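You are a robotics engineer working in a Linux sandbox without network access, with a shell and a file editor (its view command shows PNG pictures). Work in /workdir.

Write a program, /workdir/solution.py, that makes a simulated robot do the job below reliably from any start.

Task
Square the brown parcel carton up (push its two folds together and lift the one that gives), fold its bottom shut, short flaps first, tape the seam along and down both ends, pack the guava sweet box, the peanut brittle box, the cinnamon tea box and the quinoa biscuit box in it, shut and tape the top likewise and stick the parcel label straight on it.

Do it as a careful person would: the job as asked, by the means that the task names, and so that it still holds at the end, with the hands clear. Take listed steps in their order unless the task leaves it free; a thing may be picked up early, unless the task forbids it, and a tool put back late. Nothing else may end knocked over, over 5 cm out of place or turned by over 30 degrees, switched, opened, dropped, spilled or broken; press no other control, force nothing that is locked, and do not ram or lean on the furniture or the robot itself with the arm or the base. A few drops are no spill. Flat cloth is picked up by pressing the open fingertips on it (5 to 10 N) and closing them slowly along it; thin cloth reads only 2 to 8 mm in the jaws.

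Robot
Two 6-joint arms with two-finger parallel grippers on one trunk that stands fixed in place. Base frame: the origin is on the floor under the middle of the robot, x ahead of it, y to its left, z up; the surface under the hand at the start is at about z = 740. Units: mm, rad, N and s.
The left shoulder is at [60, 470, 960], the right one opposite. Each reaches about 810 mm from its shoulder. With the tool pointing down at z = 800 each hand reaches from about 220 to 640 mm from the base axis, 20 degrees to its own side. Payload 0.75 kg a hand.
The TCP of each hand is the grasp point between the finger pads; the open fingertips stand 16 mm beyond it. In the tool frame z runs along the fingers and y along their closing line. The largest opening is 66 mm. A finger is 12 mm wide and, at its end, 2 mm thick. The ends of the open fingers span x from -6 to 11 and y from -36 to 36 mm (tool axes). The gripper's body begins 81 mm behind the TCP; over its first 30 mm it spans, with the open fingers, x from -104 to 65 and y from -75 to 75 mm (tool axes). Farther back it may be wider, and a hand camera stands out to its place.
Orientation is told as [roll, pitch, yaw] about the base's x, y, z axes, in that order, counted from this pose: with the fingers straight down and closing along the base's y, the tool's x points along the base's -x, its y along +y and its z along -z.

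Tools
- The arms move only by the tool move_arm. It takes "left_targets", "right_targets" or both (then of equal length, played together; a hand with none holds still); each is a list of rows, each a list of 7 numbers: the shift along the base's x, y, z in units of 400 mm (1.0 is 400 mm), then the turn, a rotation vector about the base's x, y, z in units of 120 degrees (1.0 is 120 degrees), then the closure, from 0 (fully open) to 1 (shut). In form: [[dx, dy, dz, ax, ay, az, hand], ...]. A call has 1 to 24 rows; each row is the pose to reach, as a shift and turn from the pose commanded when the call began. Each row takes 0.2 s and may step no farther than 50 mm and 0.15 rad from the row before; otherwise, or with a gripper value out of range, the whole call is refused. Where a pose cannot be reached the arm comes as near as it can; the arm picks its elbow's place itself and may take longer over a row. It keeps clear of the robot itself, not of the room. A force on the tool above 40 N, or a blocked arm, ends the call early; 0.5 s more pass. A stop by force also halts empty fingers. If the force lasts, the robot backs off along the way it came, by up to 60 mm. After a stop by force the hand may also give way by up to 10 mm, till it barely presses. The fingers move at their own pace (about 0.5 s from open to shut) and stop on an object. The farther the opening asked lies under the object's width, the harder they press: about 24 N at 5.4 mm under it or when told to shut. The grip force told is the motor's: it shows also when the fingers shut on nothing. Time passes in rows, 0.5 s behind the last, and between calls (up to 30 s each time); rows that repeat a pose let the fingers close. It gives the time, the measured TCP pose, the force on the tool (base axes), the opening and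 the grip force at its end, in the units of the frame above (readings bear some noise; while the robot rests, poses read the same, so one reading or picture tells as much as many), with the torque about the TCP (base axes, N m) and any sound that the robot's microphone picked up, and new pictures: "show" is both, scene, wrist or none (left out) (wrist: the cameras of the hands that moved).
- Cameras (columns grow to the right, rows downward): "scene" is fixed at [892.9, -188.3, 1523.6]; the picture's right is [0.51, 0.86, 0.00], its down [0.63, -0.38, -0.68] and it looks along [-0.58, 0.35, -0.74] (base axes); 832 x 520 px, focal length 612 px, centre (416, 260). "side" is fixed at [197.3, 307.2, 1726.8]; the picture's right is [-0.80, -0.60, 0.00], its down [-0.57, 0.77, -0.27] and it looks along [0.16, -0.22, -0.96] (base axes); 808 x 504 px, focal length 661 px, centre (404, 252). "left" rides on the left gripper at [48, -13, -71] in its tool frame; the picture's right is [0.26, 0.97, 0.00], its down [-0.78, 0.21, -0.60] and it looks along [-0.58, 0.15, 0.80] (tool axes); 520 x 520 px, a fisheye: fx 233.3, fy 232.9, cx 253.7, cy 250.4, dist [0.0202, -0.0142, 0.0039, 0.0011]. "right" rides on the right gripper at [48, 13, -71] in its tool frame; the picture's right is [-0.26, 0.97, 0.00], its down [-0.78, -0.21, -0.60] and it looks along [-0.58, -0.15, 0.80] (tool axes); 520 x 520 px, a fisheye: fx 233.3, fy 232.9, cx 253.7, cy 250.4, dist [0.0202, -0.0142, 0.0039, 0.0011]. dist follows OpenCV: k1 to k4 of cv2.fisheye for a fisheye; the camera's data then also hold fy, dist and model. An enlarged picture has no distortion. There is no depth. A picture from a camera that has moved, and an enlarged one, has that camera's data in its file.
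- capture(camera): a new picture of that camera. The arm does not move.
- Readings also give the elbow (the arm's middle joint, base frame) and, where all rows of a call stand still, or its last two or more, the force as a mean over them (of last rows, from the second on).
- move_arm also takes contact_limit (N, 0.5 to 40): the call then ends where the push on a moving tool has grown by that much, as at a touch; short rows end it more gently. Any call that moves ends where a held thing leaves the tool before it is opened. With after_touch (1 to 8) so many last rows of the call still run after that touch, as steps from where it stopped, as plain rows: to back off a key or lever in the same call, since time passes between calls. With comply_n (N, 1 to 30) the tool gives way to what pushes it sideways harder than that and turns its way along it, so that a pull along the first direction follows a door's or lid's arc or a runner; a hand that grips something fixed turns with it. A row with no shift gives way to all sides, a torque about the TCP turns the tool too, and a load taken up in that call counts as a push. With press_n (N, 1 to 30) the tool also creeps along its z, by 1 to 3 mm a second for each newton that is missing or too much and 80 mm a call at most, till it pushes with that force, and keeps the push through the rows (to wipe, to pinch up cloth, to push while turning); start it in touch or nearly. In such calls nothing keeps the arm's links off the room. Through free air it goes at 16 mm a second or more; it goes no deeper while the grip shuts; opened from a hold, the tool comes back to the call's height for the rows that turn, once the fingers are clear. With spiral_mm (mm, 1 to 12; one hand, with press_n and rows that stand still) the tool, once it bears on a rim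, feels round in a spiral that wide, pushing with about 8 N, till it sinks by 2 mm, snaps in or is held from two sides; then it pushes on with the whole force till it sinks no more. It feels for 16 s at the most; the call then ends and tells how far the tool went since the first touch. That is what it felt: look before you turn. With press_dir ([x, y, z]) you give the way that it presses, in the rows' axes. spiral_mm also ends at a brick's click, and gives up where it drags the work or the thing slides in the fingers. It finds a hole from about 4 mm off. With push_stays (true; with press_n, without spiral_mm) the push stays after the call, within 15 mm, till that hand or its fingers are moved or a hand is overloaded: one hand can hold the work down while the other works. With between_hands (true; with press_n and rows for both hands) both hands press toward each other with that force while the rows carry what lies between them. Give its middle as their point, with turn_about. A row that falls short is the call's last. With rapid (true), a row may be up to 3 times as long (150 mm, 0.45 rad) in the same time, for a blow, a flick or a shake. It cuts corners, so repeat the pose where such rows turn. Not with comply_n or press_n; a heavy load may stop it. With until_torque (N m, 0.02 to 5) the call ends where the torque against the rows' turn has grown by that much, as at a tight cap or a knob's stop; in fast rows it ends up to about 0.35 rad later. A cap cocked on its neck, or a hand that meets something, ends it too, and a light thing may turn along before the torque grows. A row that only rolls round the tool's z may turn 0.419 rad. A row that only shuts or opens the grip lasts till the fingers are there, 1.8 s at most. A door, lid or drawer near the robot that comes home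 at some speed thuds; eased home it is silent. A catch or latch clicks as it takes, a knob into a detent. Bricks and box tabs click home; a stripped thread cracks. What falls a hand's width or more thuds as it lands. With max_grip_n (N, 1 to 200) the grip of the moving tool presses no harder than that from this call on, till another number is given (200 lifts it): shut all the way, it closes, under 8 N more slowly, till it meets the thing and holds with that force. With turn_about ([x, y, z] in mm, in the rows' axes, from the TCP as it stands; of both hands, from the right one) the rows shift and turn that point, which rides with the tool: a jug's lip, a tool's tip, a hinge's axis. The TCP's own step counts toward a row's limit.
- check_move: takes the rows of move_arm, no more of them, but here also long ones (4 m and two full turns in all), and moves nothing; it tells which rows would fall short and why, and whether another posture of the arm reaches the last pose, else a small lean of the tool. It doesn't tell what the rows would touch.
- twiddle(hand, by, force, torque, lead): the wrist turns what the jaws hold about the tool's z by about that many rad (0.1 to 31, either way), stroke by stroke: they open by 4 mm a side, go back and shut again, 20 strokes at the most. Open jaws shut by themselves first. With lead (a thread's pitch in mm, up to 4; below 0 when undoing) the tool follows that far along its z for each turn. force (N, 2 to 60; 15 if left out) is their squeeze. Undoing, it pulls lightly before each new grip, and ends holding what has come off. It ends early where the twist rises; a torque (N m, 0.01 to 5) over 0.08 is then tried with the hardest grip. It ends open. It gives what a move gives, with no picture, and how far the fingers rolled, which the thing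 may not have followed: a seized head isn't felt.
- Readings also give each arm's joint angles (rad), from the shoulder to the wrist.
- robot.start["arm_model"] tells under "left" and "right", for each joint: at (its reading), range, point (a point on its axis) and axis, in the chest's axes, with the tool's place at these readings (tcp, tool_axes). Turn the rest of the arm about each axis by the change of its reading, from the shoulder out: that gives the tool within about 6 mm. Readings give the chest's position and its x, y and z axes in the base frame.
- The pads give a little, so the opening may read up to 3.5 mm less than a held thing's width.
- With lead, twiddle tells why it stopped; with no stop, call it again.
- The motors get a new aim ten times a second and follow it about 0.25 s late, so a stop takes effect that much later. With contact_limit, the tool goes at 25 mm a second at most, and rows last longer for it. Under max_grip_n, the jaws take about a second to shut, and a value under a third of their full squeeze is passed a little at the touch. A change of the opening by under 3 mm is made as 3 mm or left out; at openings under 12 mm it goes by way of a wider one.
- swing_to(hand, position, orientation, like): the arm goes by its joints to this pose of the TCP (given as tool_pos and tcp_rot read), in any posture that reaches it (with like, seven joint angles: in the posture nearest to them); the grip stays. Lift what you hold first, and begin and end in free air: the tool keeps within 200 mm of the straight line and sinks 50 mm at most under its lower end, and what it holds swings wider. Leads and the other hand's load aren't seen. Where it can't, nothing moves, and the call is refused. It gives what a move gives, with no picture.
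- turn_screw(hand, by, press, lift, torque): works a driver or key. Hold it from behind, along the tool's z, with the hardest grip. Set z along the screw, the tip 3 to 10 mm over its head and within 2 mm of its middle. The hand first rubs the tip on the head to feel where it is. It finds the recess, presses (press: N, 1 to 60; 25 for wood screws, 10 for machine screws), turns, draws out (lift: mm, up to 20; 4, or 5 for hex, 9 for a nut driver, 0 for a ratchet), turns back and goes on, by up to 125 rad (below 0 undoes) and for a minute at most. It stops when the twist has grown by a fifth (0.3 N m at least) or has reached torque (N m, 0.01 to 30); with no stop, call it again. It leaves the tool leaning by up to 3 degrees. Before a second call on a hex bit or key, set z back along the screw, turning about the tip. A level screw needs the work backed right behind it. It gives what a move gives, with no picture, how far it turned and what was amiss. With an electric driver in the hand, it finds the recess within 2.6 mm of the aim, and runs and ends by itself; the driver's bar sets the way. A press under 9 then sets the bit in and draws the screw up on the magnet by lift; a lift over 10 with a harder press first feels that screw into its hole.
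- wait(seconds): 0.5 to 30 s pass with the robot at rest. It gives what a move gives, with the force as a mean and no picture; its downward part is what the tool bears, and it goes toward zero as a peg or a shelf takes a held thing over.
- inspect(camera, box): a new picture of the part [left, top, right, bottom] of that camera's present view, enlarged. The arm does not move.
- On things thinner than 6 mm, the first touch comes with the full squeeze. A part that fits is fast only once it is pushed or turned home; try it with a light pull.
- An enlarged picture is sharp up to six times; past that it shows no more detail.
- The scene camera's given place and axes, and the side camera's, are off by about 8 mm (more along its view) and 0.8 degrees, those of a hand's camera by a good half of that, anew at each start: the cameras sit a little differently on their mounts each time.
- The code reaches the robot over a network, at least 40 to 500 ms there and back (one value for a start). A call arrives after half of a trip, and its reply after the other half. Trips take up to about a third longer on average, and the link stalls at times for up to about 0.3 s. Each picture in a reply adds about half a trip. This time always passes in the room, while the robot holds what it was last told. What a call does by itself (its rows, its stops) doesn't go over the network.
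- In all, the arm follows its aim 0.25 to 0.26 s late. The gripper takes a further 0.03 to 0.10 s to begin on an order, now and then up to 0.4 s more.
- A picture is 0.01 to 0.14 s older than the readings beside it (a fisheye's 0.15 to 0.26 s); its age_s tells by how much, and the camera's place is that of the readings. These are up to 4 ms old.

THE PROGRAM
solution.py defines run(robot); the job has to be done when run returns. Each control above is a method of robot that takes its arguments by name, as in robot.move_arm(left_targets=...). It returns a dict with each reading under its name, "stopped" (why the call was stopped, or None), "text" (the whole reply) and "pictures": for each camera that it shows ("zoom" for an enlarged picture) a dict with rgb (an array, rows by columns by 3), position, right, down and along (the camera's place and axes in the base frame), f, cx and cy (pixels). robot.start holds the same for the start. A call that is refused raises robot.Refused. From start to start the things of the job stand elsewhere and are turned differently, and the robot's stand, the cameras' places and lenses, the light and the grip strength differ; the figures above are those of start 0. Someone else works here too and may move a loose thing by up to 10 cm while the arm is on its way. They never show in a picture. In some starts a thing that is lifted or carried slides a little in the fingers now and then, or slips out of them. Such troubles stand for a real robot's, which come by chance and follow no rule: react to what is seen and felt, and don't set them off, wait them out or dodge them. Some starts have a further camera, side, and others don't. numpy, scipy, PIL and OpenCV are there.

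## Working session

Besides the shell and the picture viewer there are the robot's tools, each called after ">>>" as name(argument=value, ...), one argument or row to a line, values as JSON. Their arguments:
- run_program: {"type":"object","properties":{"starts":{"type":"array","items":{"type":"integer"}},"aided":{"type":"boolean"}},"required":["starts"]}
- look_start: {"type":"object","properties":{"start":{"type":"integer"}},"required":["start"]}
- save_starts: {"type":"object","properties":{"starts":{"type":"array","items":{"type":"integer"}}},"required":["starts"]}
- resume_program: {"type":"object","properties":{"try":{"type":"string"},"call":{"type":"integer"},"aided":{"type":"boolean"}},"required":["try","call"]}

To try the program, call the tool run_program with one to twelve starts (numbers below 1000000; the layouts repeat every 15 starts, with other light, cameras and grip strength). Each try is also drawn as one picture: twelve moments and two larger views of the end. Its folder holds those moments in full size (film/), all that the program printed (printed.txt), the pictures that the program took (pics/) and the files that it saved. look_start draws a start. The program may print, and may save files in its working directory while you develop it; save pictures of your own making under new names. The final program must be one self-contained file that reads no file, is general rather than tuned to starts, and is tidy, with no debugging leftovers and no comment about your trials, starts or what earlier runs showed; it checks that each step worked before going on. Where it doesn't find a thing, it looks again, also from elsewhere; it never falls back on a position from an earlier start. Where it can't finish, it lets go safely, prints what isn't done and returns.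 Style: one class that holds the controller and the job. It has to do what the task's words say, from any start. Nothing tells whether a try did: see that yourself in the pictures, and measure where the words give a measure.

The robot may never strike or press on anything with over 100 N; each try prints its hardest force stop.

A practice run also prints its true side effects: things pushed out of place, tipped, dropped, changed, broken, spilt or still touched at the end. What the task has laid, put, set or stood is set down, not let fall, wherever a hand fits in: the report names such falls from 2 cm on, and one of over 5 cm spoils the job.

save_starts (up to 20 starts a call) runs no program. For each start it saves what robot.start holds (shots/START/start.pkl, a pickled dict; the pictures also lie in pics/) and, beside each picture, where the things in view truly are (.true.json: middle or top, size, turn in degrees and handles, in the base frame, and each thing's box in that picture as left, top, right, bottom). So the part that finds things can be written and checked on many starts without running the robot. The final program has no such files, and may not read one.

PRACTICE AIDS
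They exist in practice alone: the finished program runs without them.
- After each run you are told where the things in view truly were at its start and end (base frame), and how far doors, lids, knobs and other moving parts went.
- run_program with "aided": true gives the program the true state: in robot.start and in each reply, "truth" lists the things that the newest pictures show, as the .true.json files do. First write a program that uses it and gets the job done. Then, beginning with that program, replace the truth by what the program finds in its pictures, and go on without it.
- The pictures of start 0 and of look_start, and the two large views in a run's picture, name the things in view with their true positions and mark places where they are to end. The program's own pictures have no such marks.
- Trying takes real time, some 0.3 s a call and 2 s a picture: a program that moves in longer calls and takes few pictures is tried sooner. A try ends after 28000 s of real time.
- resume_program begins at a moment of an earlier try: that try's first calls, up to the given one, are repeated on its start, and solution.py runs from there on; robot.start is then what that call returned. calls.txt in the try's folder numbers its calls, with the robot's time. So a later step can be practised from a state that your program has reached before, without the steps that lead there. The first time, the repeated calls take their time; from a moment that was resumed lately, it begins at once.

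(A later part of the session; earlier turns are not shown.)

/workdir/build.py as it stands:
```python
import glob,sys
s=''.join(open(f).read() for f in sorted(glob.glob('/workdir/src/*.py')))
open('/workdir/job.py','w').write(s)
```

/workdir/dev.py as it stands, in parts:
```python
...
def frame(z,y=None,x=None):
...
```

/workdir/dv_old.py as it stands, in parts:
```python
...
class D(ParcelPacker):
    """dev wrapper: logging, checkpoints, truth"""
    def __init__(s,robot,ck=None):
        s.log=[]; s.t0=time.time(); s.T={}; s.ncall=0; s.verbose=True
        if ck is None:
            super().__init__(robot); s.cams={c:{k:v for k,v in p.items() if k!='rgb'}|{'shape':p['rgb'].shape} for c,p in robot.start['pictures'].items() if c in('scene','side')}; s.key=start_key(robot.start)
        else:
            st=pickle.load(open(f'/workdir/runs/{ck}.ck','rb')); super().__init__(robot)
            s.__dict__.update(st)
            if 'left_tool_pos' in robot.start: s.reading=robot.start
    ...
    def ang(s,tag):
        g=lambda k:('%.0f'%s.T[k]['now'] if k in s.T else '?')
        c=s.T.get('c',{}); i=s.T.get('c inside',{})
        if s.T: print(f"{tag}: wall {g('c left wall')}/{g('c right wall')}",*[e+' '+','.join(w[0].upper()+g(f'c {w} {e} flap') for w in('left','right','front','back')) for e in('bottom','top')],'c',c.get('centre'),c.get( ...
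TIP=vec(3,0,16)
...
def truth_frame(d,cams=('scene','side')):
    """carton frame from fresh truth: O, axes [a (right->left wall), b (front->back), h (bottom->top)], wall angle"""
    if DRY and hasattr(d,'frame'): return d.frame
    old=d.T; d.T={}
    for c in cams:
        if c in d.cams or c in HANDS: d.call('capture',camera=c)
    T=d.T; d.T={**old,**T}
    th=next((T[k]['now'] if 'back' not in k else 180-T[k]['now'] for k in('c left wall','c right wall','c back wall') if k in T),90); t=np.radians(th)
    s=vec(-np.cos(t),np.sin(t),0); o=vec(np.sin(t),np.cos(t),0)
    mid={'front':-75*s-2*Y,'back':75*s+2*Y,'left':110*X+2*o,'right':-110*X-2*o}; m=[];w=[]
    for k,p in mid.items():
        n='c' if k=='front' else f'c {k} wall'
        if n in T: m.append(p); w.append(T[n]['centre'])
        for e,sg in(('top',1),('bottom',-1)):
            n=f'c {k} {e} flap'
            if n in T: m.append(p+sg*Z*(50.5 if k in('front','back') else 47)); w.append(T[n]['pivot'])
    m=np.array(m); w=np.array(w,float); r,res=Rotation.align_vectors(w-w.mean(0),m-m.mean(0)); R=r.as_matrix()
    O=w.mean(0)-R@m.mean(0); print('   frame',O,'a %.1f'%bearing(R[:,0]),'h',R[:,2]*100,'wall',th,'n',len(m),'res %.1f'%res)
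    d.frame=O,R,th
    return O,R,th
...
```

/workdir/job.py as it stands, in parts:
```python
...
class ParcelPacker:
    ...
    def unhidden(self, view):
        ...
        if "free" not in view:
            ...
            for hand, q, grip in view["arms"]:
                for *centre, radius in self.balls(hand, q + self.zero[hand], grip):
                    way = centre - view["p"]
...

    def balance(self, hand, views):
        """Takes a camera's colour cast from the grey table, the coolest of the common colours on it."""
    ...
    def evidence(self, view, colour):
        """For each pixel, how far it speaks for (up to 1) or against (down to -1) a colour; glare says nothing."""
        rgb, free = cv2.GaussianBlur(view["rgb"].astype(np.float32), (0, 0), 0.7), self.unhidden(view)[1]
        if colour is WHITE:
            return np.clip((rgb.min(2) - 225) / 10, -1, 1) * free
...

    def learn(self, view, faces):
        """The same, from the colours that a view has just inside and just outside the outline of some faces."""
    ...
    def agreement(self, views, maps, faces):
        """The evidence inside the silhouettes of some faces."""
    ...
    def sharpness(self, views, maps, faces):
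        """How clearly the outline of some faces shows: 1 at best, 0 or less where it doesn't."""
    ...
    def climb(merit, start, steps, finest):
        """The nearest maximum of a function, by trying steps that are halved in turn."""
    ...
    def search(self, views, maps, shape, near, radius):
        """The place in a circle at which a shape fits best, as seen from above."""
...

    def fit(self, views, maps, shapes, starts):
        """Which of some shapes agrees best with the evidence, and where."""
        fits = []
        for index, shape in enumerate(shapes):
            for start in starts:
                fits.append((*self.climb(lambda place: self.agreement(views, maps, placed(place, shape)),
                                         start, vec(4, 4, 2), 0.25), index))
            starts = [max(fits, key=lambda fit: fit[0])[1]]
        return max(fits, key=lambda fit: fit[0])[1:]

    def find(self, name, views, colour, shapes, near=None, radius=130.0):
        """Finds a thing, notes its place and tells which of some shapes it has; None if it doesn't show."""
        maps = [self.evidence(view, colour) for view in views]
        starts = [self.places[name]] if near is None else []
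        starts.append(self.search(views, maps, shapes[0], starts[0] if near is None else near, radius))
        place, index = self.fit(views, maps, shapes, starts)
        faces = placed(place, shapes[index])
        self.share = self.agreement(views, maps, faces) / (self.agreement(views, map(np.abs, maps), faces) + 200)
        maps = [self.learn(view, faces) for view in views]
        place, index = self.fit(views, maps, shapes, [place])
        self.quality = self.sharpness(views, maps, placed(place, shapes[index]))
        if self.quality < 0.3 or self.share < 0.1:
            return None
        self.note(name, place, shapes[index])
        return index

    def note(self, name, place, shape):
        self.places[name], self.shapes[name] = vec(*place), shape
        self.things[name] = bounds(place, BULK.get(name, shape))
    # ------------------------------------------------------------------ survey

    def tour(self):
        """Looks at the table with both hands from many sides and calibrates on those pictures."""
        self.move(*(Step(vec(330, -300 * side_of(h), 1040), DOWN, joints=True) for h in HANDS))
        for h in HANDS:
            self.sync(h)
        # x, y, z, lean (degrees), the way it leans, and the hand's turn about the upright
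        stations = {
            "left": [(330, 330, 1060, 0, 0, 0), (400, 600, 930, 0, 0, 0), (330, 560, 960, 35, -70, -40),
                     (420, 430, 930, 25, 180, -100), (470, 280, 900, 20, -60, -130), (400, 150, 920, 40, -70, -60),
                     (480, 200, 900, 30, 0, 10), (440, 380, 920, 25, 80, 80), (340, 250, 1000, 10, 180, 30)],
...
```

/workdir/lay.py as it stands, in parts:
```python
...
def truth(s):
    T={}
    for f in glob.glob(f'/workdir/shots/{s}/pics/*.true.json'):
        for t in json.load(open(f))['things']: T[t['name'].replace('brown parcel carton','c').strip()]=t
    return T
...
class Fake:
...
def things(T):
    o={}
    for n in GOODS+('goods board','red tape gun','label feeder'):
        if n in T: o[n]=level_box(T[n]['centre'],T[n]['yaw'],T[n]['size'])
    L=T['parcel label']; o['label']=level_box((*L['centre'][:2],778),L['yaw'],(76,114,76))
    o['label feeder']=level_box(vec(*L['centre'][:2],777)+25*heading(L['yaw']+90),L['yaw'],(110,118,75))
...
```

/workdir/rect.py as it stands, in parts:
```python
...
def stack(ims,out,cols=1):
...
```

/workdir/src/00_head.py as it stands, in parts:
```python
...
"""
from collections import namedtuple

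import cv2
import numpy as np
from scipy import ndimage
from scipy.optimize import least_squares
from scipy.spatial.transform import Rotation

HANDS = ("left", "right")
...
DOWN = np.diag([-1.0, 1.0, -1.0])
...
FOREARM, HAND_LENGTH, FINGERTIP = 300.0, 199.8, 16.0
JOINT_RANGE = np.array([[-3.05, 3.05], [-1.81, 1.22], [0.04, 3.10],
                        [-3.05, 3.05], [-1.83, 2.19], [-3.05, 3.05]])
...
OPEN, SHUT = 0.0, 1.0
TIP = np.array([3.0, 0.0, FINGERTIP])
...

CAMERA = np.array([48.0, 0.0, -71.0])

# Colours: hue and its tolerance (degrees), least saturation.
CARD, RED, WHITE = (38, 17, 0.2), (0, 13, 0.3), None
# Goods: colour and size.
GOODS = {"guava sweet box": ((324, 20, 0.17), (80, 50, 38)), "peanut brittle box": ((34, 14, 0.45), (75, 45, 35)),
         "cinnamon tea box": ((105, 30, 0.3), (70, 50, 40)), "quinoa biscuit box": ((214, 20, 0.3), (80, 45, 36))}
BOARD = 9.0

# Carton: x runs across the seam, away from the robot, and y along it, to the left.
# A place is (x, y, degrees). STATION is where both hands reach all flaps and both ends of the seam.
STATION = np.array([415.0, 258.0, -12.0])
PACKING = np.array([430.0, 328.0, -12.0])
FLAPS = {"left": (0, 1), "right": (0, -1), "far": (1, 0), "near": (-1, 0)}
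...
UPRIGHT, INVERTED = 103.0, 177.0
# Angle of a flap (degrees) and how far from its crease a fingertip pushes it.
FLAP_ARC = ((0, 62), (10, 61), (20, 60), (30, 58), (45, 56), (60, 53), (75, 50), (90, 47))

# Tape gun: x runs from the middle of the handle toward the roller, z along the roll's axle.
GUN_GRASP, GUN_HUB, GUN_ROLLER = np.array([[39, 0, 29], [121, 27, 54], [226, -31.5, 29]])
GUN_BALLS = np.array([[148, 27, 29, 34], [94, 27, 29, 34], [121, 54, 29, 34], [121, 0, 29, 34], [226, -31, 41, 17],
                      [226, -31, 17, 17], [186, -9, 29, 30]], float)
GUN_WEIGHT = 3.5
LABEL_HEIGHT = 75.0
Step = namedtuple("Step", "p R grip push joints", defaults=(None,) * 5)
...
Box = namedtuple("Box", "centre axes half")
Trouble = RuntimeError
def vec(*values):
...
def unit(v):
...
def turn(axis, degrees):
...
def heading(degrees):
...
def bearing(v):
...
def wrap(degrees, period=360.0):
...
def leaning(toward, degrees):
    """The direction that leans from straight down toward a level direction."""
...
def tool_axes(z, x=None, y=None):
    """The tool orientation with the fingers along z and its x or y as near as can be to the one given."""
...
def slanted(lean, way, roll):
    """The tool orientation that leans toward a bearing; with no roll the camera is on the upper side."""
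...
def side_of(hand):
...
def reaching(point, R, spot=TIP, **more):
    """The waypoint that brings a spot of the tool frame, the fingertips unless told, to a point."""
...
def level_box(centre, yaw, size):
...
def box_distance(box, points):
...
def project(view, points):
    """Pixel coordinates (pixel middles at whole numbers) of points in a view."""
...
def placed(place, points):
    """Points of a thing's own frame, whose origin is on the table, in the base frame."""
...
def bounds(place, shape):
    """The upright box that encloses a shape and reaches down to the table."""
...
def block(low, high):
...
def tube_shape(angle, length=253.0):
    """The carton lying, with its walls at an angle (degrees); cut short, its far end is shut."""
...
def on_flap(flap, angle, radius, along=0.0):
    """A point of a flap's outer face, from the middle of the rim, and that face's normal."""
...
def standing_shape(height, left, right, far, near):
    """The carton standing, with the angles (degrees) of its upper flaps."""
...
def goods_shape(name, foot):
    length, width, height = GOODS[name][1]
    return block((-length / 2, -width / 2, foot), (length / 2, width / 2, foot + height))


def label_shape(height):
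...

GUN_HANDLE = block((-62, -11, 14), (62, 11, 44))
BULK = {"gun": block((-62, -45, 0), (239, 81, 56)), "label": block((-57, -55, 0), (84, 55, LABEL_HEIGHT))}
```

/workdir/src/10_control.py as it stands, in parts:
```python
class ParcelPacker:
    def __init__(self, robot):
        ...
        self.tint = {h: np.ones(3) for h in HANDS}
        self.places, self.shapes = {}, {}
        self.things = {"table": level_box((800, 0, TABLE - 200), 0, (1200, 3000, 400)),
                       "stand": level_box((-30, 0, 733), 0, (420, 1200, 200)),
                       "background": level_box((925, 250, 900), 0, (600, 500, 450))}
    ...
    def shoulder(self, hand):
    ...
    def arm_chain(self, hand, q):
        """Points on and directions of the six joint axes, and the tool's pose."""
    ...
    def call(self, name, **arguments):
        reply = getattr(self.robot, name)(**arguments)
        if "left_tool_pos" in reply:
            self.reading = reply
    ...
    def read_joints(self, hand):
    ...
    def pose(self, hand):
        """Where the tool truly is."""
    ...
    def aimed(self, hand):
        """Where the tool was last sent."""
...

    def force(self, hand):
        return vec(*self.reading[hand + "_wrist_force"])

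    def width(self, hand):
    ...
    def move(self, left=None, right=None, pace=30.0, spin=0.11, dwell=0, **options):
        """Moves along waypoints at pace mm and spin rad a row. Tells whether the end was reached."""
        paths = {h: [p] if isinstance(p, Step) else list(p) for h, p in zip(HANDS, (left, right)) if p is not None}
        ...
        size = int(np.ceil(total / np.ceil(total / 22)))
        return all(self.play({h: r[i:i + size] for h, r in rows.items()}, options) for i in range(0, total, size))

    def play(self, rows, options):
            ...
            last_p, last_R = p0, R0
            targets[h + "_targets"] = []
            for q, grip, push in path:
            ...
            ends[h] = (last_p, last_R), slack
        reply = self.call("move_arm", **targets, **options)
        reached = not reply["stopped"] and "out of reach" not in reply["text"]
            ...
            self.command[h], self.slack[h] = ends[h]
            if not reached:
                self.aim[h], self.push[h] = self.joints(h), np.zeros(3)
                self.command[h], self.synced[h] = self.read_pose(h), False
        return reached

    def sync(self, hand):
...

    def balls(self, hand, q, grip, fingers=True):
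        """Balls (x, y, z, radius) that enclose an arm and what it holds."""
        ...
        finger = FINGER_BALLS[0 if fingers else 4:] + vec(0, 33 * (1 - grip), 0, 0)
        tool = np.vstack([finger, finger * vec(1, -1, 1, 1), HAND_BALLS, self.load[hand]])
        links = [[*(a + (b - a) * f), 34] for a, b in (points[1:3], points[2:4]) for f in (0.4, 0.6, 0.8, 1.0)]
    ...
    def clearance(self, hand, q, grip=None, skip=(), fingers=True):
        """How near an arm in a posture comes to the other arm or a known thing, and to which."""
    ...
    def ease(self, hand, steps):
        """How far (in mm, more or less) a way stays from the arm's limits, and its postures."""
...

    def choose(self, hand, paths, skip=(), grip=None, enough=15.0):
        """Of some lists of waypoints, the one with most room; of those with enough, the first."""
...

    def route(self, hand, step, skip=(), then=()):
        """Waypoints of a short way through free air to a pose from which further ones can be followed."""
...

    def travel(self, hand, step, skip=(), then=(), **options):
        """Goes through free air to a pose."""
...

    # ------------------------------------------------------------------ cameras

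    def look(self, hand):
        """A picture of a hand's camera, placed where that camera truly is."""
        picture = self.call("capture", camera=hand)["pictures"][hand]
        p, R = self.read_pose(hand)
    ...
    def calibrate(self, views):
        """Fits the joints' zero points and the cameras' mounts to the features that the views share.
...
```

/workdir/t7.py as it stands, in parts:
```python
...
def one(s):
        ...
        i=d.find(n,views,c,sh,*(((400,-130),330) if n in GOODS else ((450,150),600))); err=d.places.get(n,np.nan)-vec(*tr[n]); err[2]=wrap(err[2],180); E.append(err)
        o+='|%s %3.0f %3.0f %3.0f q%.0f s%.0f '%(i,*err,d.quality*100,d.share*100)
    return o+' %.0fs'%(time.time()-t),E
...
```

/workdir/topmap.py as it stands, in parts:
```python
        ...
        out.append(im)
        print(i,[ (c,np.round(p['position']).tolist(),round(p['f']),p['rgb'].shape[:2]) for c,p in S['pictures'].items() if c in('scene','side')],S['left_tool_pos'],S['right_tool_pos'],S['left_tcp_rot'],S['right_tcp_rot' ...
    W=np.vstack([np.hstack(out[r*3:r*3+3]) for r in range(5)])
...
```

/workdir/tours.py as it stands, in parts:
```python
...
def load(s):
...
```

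View /workdir/v/m.png

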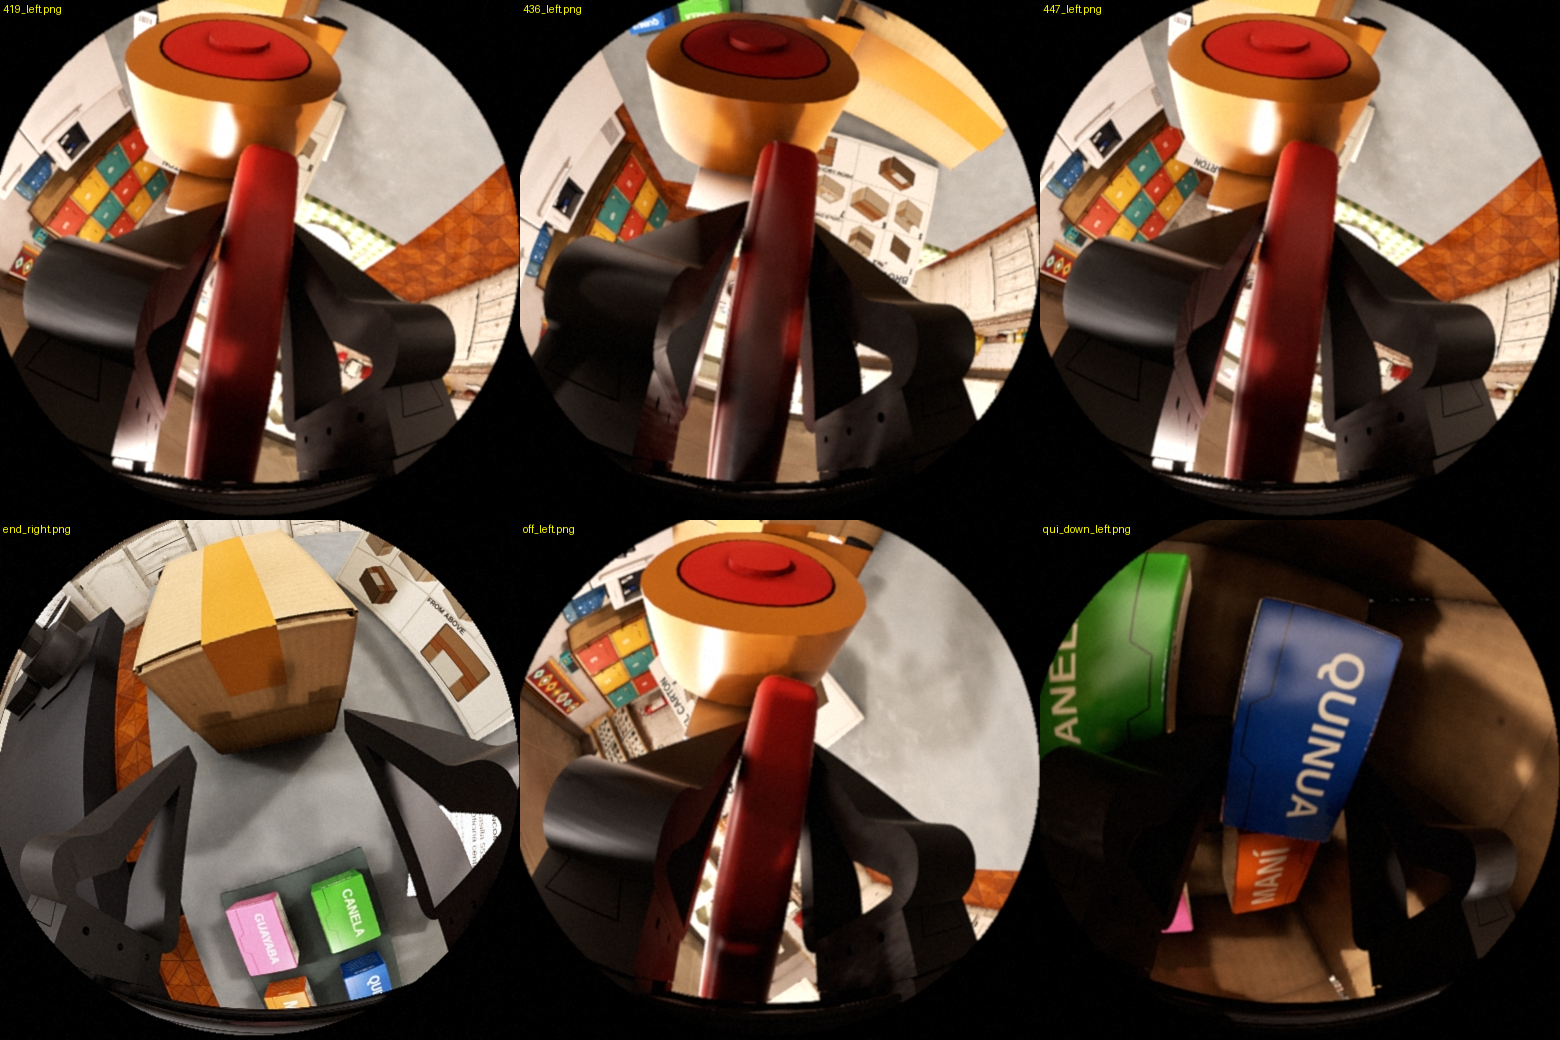

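```bash
cd /workdir && grep -E "^(left|right) " runs/049_start11/printed.txt; python3 - <<'E'
import re
h=open('src/00_head.py').read(); c=open('src/10_control.py').read(); s=open('src/15_sight.py').read()
h=h.replace("from collections import namedtuple\n","from collections import namedtuple\nfrom itertools import product\n").replace("from scipy.optimize import least_squares\n","")
a=h.index("# Colours: hue"); b=h.index("# Carton: x runs")
h=h[:a]+'''GOODS = {"guava sweet box": (80, 50, 38), "peanut brittle box": (75, 45, 35),
         "cinnamon tea box": (70, 50, 40), "quinoa biscuit box": (80, 45, 36)}
BOARD, CARTON_FLOOR = 9.0, 8.0
# Hue and its tolerance (degrees) and least saturation; the label is white.
COLOURS = {"carton": (38, 17, 0.2), "gun": (0, 13, 0.3), "label": None,
           "guava sweet box": (324, 20, 0.17), "peanut brittle box": (34, 14, 0.45),
           "cinnamon tea box": (105, 30, 0.3), "quinoa biscuit box": (214, 20, 0.3)}

'''+h[b:]
h=h.replace("length, width, height = GOODS[name][1]","length, width, height = GOODS[name]")
h=h.replace("STATION = np.array([415.0, 258.0, -12.0])\n","SQUARING = np.array([425.0, 262.0, -5.0])\nSTATION = np.array([415.0, 258.0, -12.0])\n")
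h=h.replace('''# Angle of a flap (degrees) and how far from its crease a fingertip pushes it.
FLAP_ARC = ((0, 62), (10, 61), (20, 60), (30, 58), (45, 56), (60, 53), (75, 50), (90, 47))''','''# Angle of a flap (degrees), how far from its crease a fingertip pushes it, and the force a long flap takes.
FLAP_ARC = ((0, 62, 2), (10, 61, 6), (20, 60, 7), (30, 58, 6), (45, 56, 5), (60, 53, 4), (75, 51, 3), (90, 49, 3))
# Where the creased flaps come to rest (degrees).
SHORT_REST, LONG_REST = 73, 50''')
a=h.index("GUN_GRASP, GUN_HUB"); b=h.index("GUN_WEIGHT")
h=h[:a]+'''GUN_GRASP, GUN_HUB, GUN_ROLLER = np.array([[36, 0, 29], [124, 28, 55], [230, -32, 29]])
GUN_BALLS = np.array([[151, 28, 29, 34], [97, 28, 29, 34], [124, 55, 29, 34], [124, 1, 29, 34], [230, -32, 41, 17],
                      [230, -32, 17, 17], [190, -9, 29, 30]], float)
# How it hangs in the hand: the grasp's shift along x and z, and its droop and twist (degrees).
GUN_HOLD = np.array([-4.0, -2.0, 53.0, 0.0])
'''+h[b:]
h=h.replace("block((-62, -11, 14), (62, 11, 44))","block((-64, -10.5, 15), (64, 10.5, 43.5))").replace("block((-62, -45, 0), (239, 81, 56))","block((-64, -45, 0), (243, 82, 58))")
h=h.replace('''GUN_HANDLE =''','''def gun_in_hand(hold):
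    """The gun's origin and axes in the tool frame."""
    axes = turn(Y, -hold[2]) @ turn(X, 180) @ turn(Z, hold[3])
    return -axes @ (GUN_GRASP + vec(hold[0], 0, hold[1])), axes


GUN_HANDLE =''')
open('src/00_head.py','w').write(h)

c=c.replace("        self.places, self.shapes = {}, {}\n","        self.places, self.shapes = {}, {}\n        self.rim, self.hold, self.holding = 0.0, GUN_HOLD, {}\n")
c=c.replace('''Tells whether the end was reached."""''','''Raises Trouble if it is stopped."""''')
c=c.replace('''        return all(self.play({h: r[i:i + size] for h, r in rows.items()}, options) for i in range(0, total, size))''','''        for i in range(0, total, size):
            self.play({h: r[i:i + size] for h, r in rows.items()}, options)''')
c=c.replace('''        return reached
''','''        if not reached:
            raise Trouble(f"a move was cut short ({reply['stopped'] or 'out of reach'})")
''')
c=c.replace('''    def balls(self, hand, q, grip, fingers=True):''','''    def balls(self, hand, q, grip, fingers=True, loaded=True):''')
c=c.replace("HAND_BALLS, self.load[hand]])","HAND_BALLS] + [self.load[hand]] * loaded)")
a=c.index("    def choose("); b=c.index("    def route(")
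c=c[:a]+'''    def room(self, hand, steps, skip=(), grip=None, fingers=False, beat=-np.inf):
        """How far a way stays from the arm's limits and from other things; only the first if that's under beat."""
        score, way = self.ease(hand, steps)
        if score <= beat:
            return score
        return min(score, *(self.clearance(hand, q, grip, skip, fingers)[0] for q in way[::2]))

    def choose(self, hand, path, forms, enough=15.0, **more):
        """The first form in which a path has enough room, else the one in which it has most."""
        best = -3.0, None
        for form in forms:
            best = max(best, (self.room(hand, path(form), beat=best[0], **more), form), key=lambda pair: pair[0])
            if best[0] >= enough:
                break
        if best[1] is None:
            raise Trouble(f"the {hand} hand has no room for its next move")
        return best[1]

'''+c[b:]
a=c.index("    def travel("); b=c.index("    # ------------------------------------------------------------------ cameras")
c=c[:a]+'''    def travel(self, hand, steps, skip=()):
        """Goes through free air to the first of some waypoints, ready to follow the others."""
        self.trim[hand] = np.zeros(6)
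        self.sync(hand)
        self.move(**{hand: self.route(hand, steps[0], skip, steps[1:])}, dwell=2)
        self.trim[hand] = np.clip(self.aim[hand] - self.joints(hand), -0.02, 0.02)

'''+c[b:]
c=c.replace('''    def force(self, hand):
        return vec(*self.reading[hand + "_wrist_force"])
''','''    def lag(self, hand):
        return self.pose(hand)[0] - self.aimed(hand)[0]
''')
open('src/10_control.py','w').write(c)

s=s.replace("self.balls(hand, q + self.zero[hand], grip):","self.balls(hand, q + self.zero[hand], grip, loaded=hand != view[\"hand\"]):")
s=s.replace("if colour is WHITE:","if colour is None:")
a=s.index("    def fit(")
s=s[:a]+'''    def fit(self, views, maps, shapes, starts):
        """Where one of some shapes agrees best with the evidence, and which."""
        return max(((*self.climb(lambda place: self.agreement(views, maps, placed(place, shape)),
                                 start, vec(4, 4, 2), 0.25), index)
                    for index, shape in enumerate(shapes) for start in starts), key=lambda fit: fit[0])[1:]

    def find(self, name, views, shapes, radius=130.0):
        """Finds a thing around its noted place and tells which of some shapes it has; None if it doesn't show."""
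        maps, near = [self.evidence(view, COLOURS[name]) for view in views], self.places[name]
        place, index = self.fit(views, maps, shapes, [near, self.search(views, maps, self.shapes[name], near, radius)])
        faces = placed(place, shapes[index])
        self.share = (self.agreement(views, [np.maximum(evidence, 0) for evidence in maps], faces)
                 / (self.agreement(views, [np.abs(evidence) for evidence in maps], faces) + 200))
        maps = [self.learn(view, faces) for view in views]
        place, index = self.fit(views, maps, shapes, [place])
        self.quality = self.sharpness(views, maps, placed(place, shapes[index]))
        if self.quality < 0.45 or self.share < 0.2:
            return None
        self.note(name, vec(*place[:2], near[2] + wrap(place[2] - near[2], 180)), shapes[index])
        return index

    def note(self, name, place, shape):
        self.places[name], self.shapes[name] = vec(*place), shape
        self.things[name] = bounds(place, BULK.get(name, shape))

    def watch(self, hand, target, distance=330.0, way=None, leans=(25, 40, 55, 10)):
        """Takes a hand to where its camera sees a point well."""
        way = bearing(target - self.shoulder(hand)) if way is None else way

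        def path(form):
            R = slanted(form[1], way + form[0], 180)
            return [reaching(target - form[2] * R[:, 2], R, CAMERA, grip=OPEN)]

        forms = product((0, 20, -20, 45, -45), leans, (distance, distance + 60))
        self.travel(hand, path(self.choose(hand, path, forms, enough=25.0, grip=OPEN, fingers=True)))

    def locate(self, name, shapes=None, hands=HANDS):
        """Looks for a thing, from other sides and farther off if need be, and tells which shape it has."""
        target, near = self.things[name].centre, 180 + 0.9 * np.linalg.norm(self.things[name].half)
        for swing in (0, 35, -35):
            for h in hands:
                self.watch(h, target, near + 2 * abs(swing), bearing(target - self.shoulder(h)) + swing)
            index = self.find(name, [self.look(h) for h in hands], shapes or [self.shapes[name]], 130 + 4 * abs(swing))
            if index is not None:
                return index
        raise Trouble(f"the {name} cannot be found")

    def confirm(self, name, hands, tolerance):
        """A last look from close by; raises Trouble if a thing isn't where it was."""
        place, shape = self.places[name], self.shapes[name]
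        if self.find(name, [self.look(h) for h in hands], [shape]) is not None:
            if np.abs(placed(self.places[name], shape) - placed(place, shape)).max() > tolerance:
                raise Trouble(f"the {name} has moved")
            self.note(name, place, shape)
'''
open('src/15_sight.py','w').write(s)
E
cat > src/20_survey.py <<'E'

    # ------------------------------------------------------------------ survey

    def tour(self):
        """Looks at the table with both hands from many sides and calibrates on those pictures."""
        self.move(*(Step(vec(330, -300 * side_of(h), 1040), DOWN, joints=True) for h in HANDS))
        for h in HANDS:
            self.sync(h)
        views = []
        for pair in zip(*TOUR.values()):
            self.move(*(Step(vec(x, y, z), turn(np.cross(heading(way), Z), lean) @ turn(Z, spin) @ DOWN, joints=True)
                        for x, y, z, lean, way, spin in pair), dwell=2)
            views += [self.look(h) for h in HANDS]
        if self.calibrate(views) < 300:
            raise Trouble("the cameras' pictures do not fit together")
        for h in HANDS:
            self.aim[h] = self.aim[h] + self.zero[h]
            self.balance(h, [view for view in views if view["hand"] == h])
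        return views

    def survey(self):
        """Finds all things of the job."""
        views = self.tour()
        wanted = [("carton", tube_shape(2), 200, "left"), ("gun", GUN_HANDLE, 500, "left"),
                  ("label", label_shape(LABEL_HEIGHT), 0, "right")]
        for name, shape, y, hand in wanted + [(name, goods_shape(name, BOARD), -130, "right") for name in GOODS]:
            self.note(name, (440, y, 0), shape)
            if self.find(name, views, [shape], 330) is None:
                self.locate(name, hands=[hand])
        places = np.array([self.places[name] for name in GOODS])
        yaw = bearing(sum(heading(2 * place[2]) for place in places)) / 2
        self.note("board", (*places[:, :2].mean(0), yaw), block((-110, -85, 0), (110, 85, BOARD)))
        return True

    def free_space(self, name, place, shape):
        """How far a shape at a place stays from all other things."""
        points = placed(place, shape).reshape(-1, 3)
        return min(box_distance(box, points).min() for other, box in self.things.items()
                   if other not in (name, "table"))
E
python3 - <<'E'
h=open('/workdir/src/00_head.py').read()
h=h.replace('''CAMERA = np.array([48.0, 0.0, -71.0])
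''','''CAMERA = np.array([48.0, 0.0, -71.0])
# Poses to look from at the start: x, y, z, lean, the way it leans and the hand's turn about the upright (degrees).
TOUR = {"left": [(330, 330, 1060, 0, 0, 0), (400, 600, 930, 0, 0, 0), (330, 560, 960, 35, -70, -40),
                 (420, 430, 930, 25, 180, -100), (470, 280, 900, 20, -60, -130), (400, 150, 920, 40, -70, -60),
                 (480, 200, 900, 30, 0, 10), (440, 380, 920, 25, 80, 80), (340, 250, 1000, 10, 180, 30)],
        "right": [(330, -260, 1040, 0, 0, 0), (350, -130, 920, 0, 0, 0), (440, -100, 930, 35, 40, 60),
                  (480, -200, 900, 20, 100, 130), (400, -280, 900, 30, 90, 90), (330, -330, 930, 20, 180, 30),
                  (450, -260, 900, 25, -40, -50), (400, -180, 900, 15, 180, -20), (330, -200, 1000, 15, 60, 40)]}
''')
open('/workdir/src/00_head.py','w').write(h)
E
cat > src/30_carton.py <<'E'

    # ------------------------------------------------------------------ squaring and turning the carton

    def touch(self, point, R, push=None, grip=None, spot=TIP):
        """A waypoint that is told in the carton's frame, with heights from its rim."""
        place = self.places["carton"]
        M = turn(Z, place[2])
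        return reaching(placed(place, point + self.rim * Z), M @ R, spot, grip=grip,
                        push=None if push is None else M @ push)

    def square(self):
        """Lines the flat carton up with the hands and opens it. Tells whether it is square."""
        angles = (2, 20, 40, 55, 70, 84, 96)
        angle = angles[self.locate("carton", [tube_shape(a) for a in angles])]
        if angle > 80:
            return True
        place = self.places["carton"]
        spots = [SQUARING + vec(x, y, 0) for x, y in product(range(0, -61, -10), range(-20, 61, 10))]
        goal = max(spots, key=lambda spot: min(12, *(self.free_space("carton", (*spot[:2], yaw), tube_shape(2))
                                                     for yaw in np.linspace(place[2], spot[2], 4)))
                   - 0.03 * np.linalg.norm(spot - SQUARING))
        if angle == 2 and np.linalg.norm((goal - place)[:2]) > 18:
            self.drag(goal[:2] - place[:2])
        elif angle == 2 and abs(goal[2] - place[2]) > 9:
            self.swivel(goal[2] - place[2])
        else:
            self.push_folds(angle)
        return False

    def drag(self, shift):
        """Slides the flat carton along under the left fingertips."""
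        place, R = self.places["carton"], slanted(0, 0, 180)
        start = vec(0, -5, 11)
        way = turn(Z, -place[2]) @ vec(*shift, 0)
        path = [self.touch(start + 70 * Z, R, grip=OPEN), self.touch(start + 6 * Z, R), self.touch(start, R, -7 * Z),
                self.touch(start, R, 4 * unit(way) - 7 * Z), self.touch(start + way, R),
                self.touch(start + way, R, -5 * Z), self.touch(start + way + 8 * Z, R, 0 * Z)]
        self.travel("left", path)
        self.confirm("carton", HANDS, 12)
        self.move(path[1:], pace=12)
        self.move(self.touch(start + way + 70 * Z, R))
        self.note("carton", place + vec(*shift, 0), tube_shape(2))

    def swivel(self, degrees):
        """Turns the flat carton between two fingertips."""
        def path(hand, form):
            R, inward = slanted(*form), side_of(hand) * Y
            return [self.touch(turn(Z, f * degrees) @ (vec(-15, 0, z) - (187 + gap) * inward),
                               turn(Z, f * degrees / 2) @ R, force * turn(Z, f * degrees) @ inward, SHUT)
                    for f, gap, z, force in ((0, 10, 70, 0), (0, 9, 12, 0), (0, 7, 5, 0), (0, 0, 5, 4), (0.25, 0, 5, 4),
                                             (0.5, 0, 5, 4), (0.75, 0, 5, 4), (1.05, 0, 5, 4), (1.05, 8, 6, 0),
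                                             (1.05, 10, 70, 0))]

        paths = []
        for h in HANDS:
            forms = product((28, 42, 56), [side_of(h) * way for way in (90, 60, 30, 0, -25)], (180, 135, 225, 90, 270))
            paths.append(path(h, self.choose(h, lambda form: path(h, form), forms, skip=("carton", *HANDS), grip=SHUT)))
            self.travel(h, paths[-1])
        self.confirm("carton", HANDS, 8)
        self.move(*(steps[1] for steps in paths), pace=15)
        self.move(*(steps[2:-1] for steps in paths), pace=7)
        self.move(*(steps[-1] for steps in paths))
        self.note("carton", self.places["carton"] + vec(0, 0, degrees), tube_shape(2))

    def push_folds(self, start):
        """Pushes the two folds together, lifts the right one, and bends on so far that the walls spring back square."""
        def folds(angle, force, gap=0.0, lift=0.0, rise=0.0):
            reach = 112 + 75 * np.cos(np.radians(min(angle, 90))) + gap
            left, right = vec(0, reach, 3), vec(0, -reach, 6 + 150 * np.sin(np.radians(min(angle, 90))) + lift)
            left = vec(0, -108, 4) + turn(X, max(angle - 90, 0)) @ (left - vec(0, -108, 4))
            way = unit(right - left)
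            leans = np.interp(angle, (0, 45), (lean, 45)), 27 + 0.42 * min(angle, 90)
            return (self.touch(left + rise * Z, slanted(leans[0], -90, -90), force * (way if angle > 90 else -Y), SHUT),
                    self.touch(right + rise * Z, slanted(leans[1], 90, 90), -force * way, SHUT))

        lean = 45 if box_distance(self.things["gun"], placed(self.places["carton"], vec(0, 305, 30))) > 25 else 28
        arc = ((15, 12), (25, 9), (35, 6), (45, 5), (55, 4), (65, 3), (75, 3), (90, 3), (100, 6), (110, 6), (120, 6),
               (130, 6), (140, 6), (140, 6), (140, 6), (130, 5), (120, 4), (110, 3), (100, 3), (90, 2))
        arc = [folds(angle, force) for angle, force in arc if angle > start]
        for h, path in zip(HANDS, zip(folds(start, 0, 12, rise=70), folds(start, 0), *arc)):
            self.travel(h, path)
        self.confirm("carton", HANDS, 7)
        self.move(*folds(start, 0, 9, rise=7), pace=15)
        self.move(*zip(folds(start, 0, 6), folds(start, 3)), pace=3, dwell=2)
        if start < 10:
            self.move(*zip(folds(2, 6, lift=2), folds(2, 8, lift=10), folds(2, 25, lift=10)), pace=3, dwell=4)
        self.move(*zip(*arc), pace=7, dwell=1)
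        self.move(*zip(folds(90, 0, 25), folds(90, 0, 40, rise=50)), pace=10)
        self.note("carton", self.places["carton"], tube_shape(84))

    def stand_up(self, lying, rim, goal):
        """Takes the lying carton by its upper near flap and stands it on its far end. Tells whether it stands."""
        standing = standing_shape(rim, 0, 0, 0, 0)
        if self.locate("carton", [lying, standing]) == 1:
            self.rim = rim
            return True
        self.rim, place = 0.0, self.places["carton"]
        pinch, middle = vec(-71.5, -6 * (rim == INVERTED), 155), placed(place, 79 * Z)

        def path(form):
            R = tool_axes(heading(form[0]), y=form[1] * Z)
            steps = [self.touch(pinch - back * R[:, 2] + up * Z, R, grip=grip)
                     for back, up, grip in ((80, 22, OPEN), (30, 22, OPEN), (0, 0, OPEN))]
            for f, up in ((0, 25), (0.2, 22), (0.4, 22), (0.6, 22), (0.8, 22), (1, 18), (1, -1)):
                now, tilt = place + (goal - place) * f, np.radians(90 * f)
                M = turn(Z, now[2]) @ turn(Y, 90 * f) @ turn(Z, -place[2])
                centre = placed(now, (up + (rim - 50.5) * np.sin(tilt) + 79 * np.cos(tilt)) * Z)
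                steps.append(Step(centre + M @ (steps[2].p - middle), M @ steps[2].R))
            return steps + [Step(steps[-1].p - 95 * steps[-1].R[:, 2], steps[-1].R)]

        steps = path(self.choose("left", path, product((25, 35, 15, 0, -15), (1, -1)), skip=("carton", "right")))
        self.make_way("right")
        self.travel("left", steps)
        self.confirm("carton", ["left"], 12)
        self.move(steps[1:3], pace=15, dwell=2)
        self.grasp("left", "carton", 1.0, 6.0)
        self.move(steps[3], pace=10)
        self.move(steps[4:-2], pace=20, dwell=2)
        self.move(steps[-2], pace=5, dwell=2)
        self.release("left", 0.6)
        self.move(steps[-1])
        self.note("carton", goal, standing)
        return False

    def tip_over(self):
        """Lays the inverted carton on its side, open end near, between both hands. Tells whether it lies."""
        lying = tube_shape(90, 179.0)
        if self.locate("carton", [standing_shape(INVERTED, 90, 90, 90, 90), lying]) == 1:
            return True

        def path(hand, form):
            inward, steps = side_of(hand) * Y, []
            for tilt, up, gap, force in ((0, 30, 30, 0), (0, 0, 8, 0), (0, 0, 0, 9), (0, 15, 0, 9), (15, 15, 0, 9),
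                                         (30, 15, 0, 9), (45, 15, 0, 9), (60, 15, 0, 9), (75, 15, 0, 9), (90, 15, 0, 9),
                                         (90, -2, 0, 9), (90, 0, 3, 0), (90, 20, 30, 0)):
                height = up + 126.5 * np.cos(np.radians(tilt)) + 79 * np.sin(np.radians(tilt)) - INVERTED
                side = turn(Y, tilt + form[1]) @ -Z
                R = tool_axes(inward - side * np.tan(np.radians(form[0])), x=side)
                point = height * Z + turn(Y, tilt) @ vec(-44, 0, 15) - (114 + gap + form[0] / 10) * inward
                steps.append(self.touch(point, R, force * inward, 0.3, FINGERTIP * Z))
            return steps

        paths = []
        for h in HANDS:
            forms = product((0, 12), range(-45, 315, 30))
            paths.append(path(h, self.choose(h, lambda form: path(h, form), forms, skip=("carton", *HANDS), grip=0.3)))
            self.travel(h, paths[-1])
        for part, pace in ((slice(1, 2), 15), (slice(2, 3), 3), (slice(3, 4), 6), (slice(4, 10), 12), (slice(10, 11), 5),
                           (slice(11, 12), 3), (slice(12, 13), 15)):
            self.move(*(steps[part] for steps in paths), pace=pace, spin=0.08, dwell=1)
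        self.note("carton", self.places["carton"], lying)
        return False

    def shift_carton(self, goal, flap):
        """Slides the standing carton to a place by a flap that stands up."""
        place, shape, out = self.places["carton"], self.shapes["carton"], vec(*FLAPS[flap], 0)
        pinch = out * vec(77, 112, 0) + 26 * Z
        way = turn(Z, -place[2]) @ vec(*(goal - place)[:2], 0)
        drag = (0.7 + 0.5 * len(self.packed)) * unit(way)

        def path(form):
            R, M = tool_axes(leaning(np.cross(Z, out), form[0]), y=form[1] * out), turn(Z, goal[2] - place[2])
            return [self.touch(pinch - 85 * R[:, 2], R, grip=0.4), self.touch(pinch, R),
                    self.touch(way + M @ pinch, M @ R, drag), self.touch(way + M @ (pinch - 85 * R[:, 2]), M @ R)]

        steps = path(self.choose("left", path, product((0, -20, 20), (1, -1)), skip=("carton", "right")))
        self.travel("left", steps)
        self.move(steps[1], pace=12, dwell=1)
        self.grasp("left", "carton", 1.0, 6.0)
        self.move([Step(push=steps[2].push), steps[2], Step(push=0 * Z)], pace=8, spin=0.05, dwell=1)
        self.release("left", 0.4)
        self.move(steps[3])
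        self.note("carton", goal, shape)

    # ------------------------------------------------------------------ flaps

    def on(self, flap, angle, radius, R, off=1.0, along=0.0, force=0.0, down=0.0):
        """The waypoint at which the shut fingers push on a flap."""
        point, normal = on_flap(flap, angle, radius, along)
        return self.touch(point + off * normal, R, -force * normal - down * Z, SHUT)

    def centred(self, goal, flap):
        """Tells whether the standing carton is at a place; slides it there if not."""
        off = self.places["carton"] - goal
        if np.linalg.norm(off[:2]) < 12 and abs(off[2]) < 5:
            return True
        self.shift_carton(goal, flap)
        return False

    def fold_short(self):
        """Folds both short flaps in, each against the other's push. Tells whether they are."""
        states = ((0, 0), (50, 50), (50, 0), (0, 50))
        state = states[self.locate("carton", [standing_shape(self.rim, *angles, 0, 0) for angles in states])]
        if state == (50, 50):
            return True
        if not self.centred(STATION, "near" if state[0] else "left"):
            return False
        paths = []
        for h, R in zip(HANDS, (slanted(25, -90, -90), slanted(55, 90, 0))):
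            paths.append([self.on(h, 0, 62, R, 24), self.on(h, 0, 62, R, 8)]
                         + [self.on(h, angle, radius - angle / 30, R, 2, force=2) for angle, radius, _ in FLAP_ARC]
                         + [self.on(h, 50, 50, R, 2), self.on(h, 30, 80, R, 30), self.on(h, 0, 100, R, 25)])
            self.travel(h, paths[-1])
        self.move(*(steps[1:-3] for steps in paths), pace=5, dwell=2)
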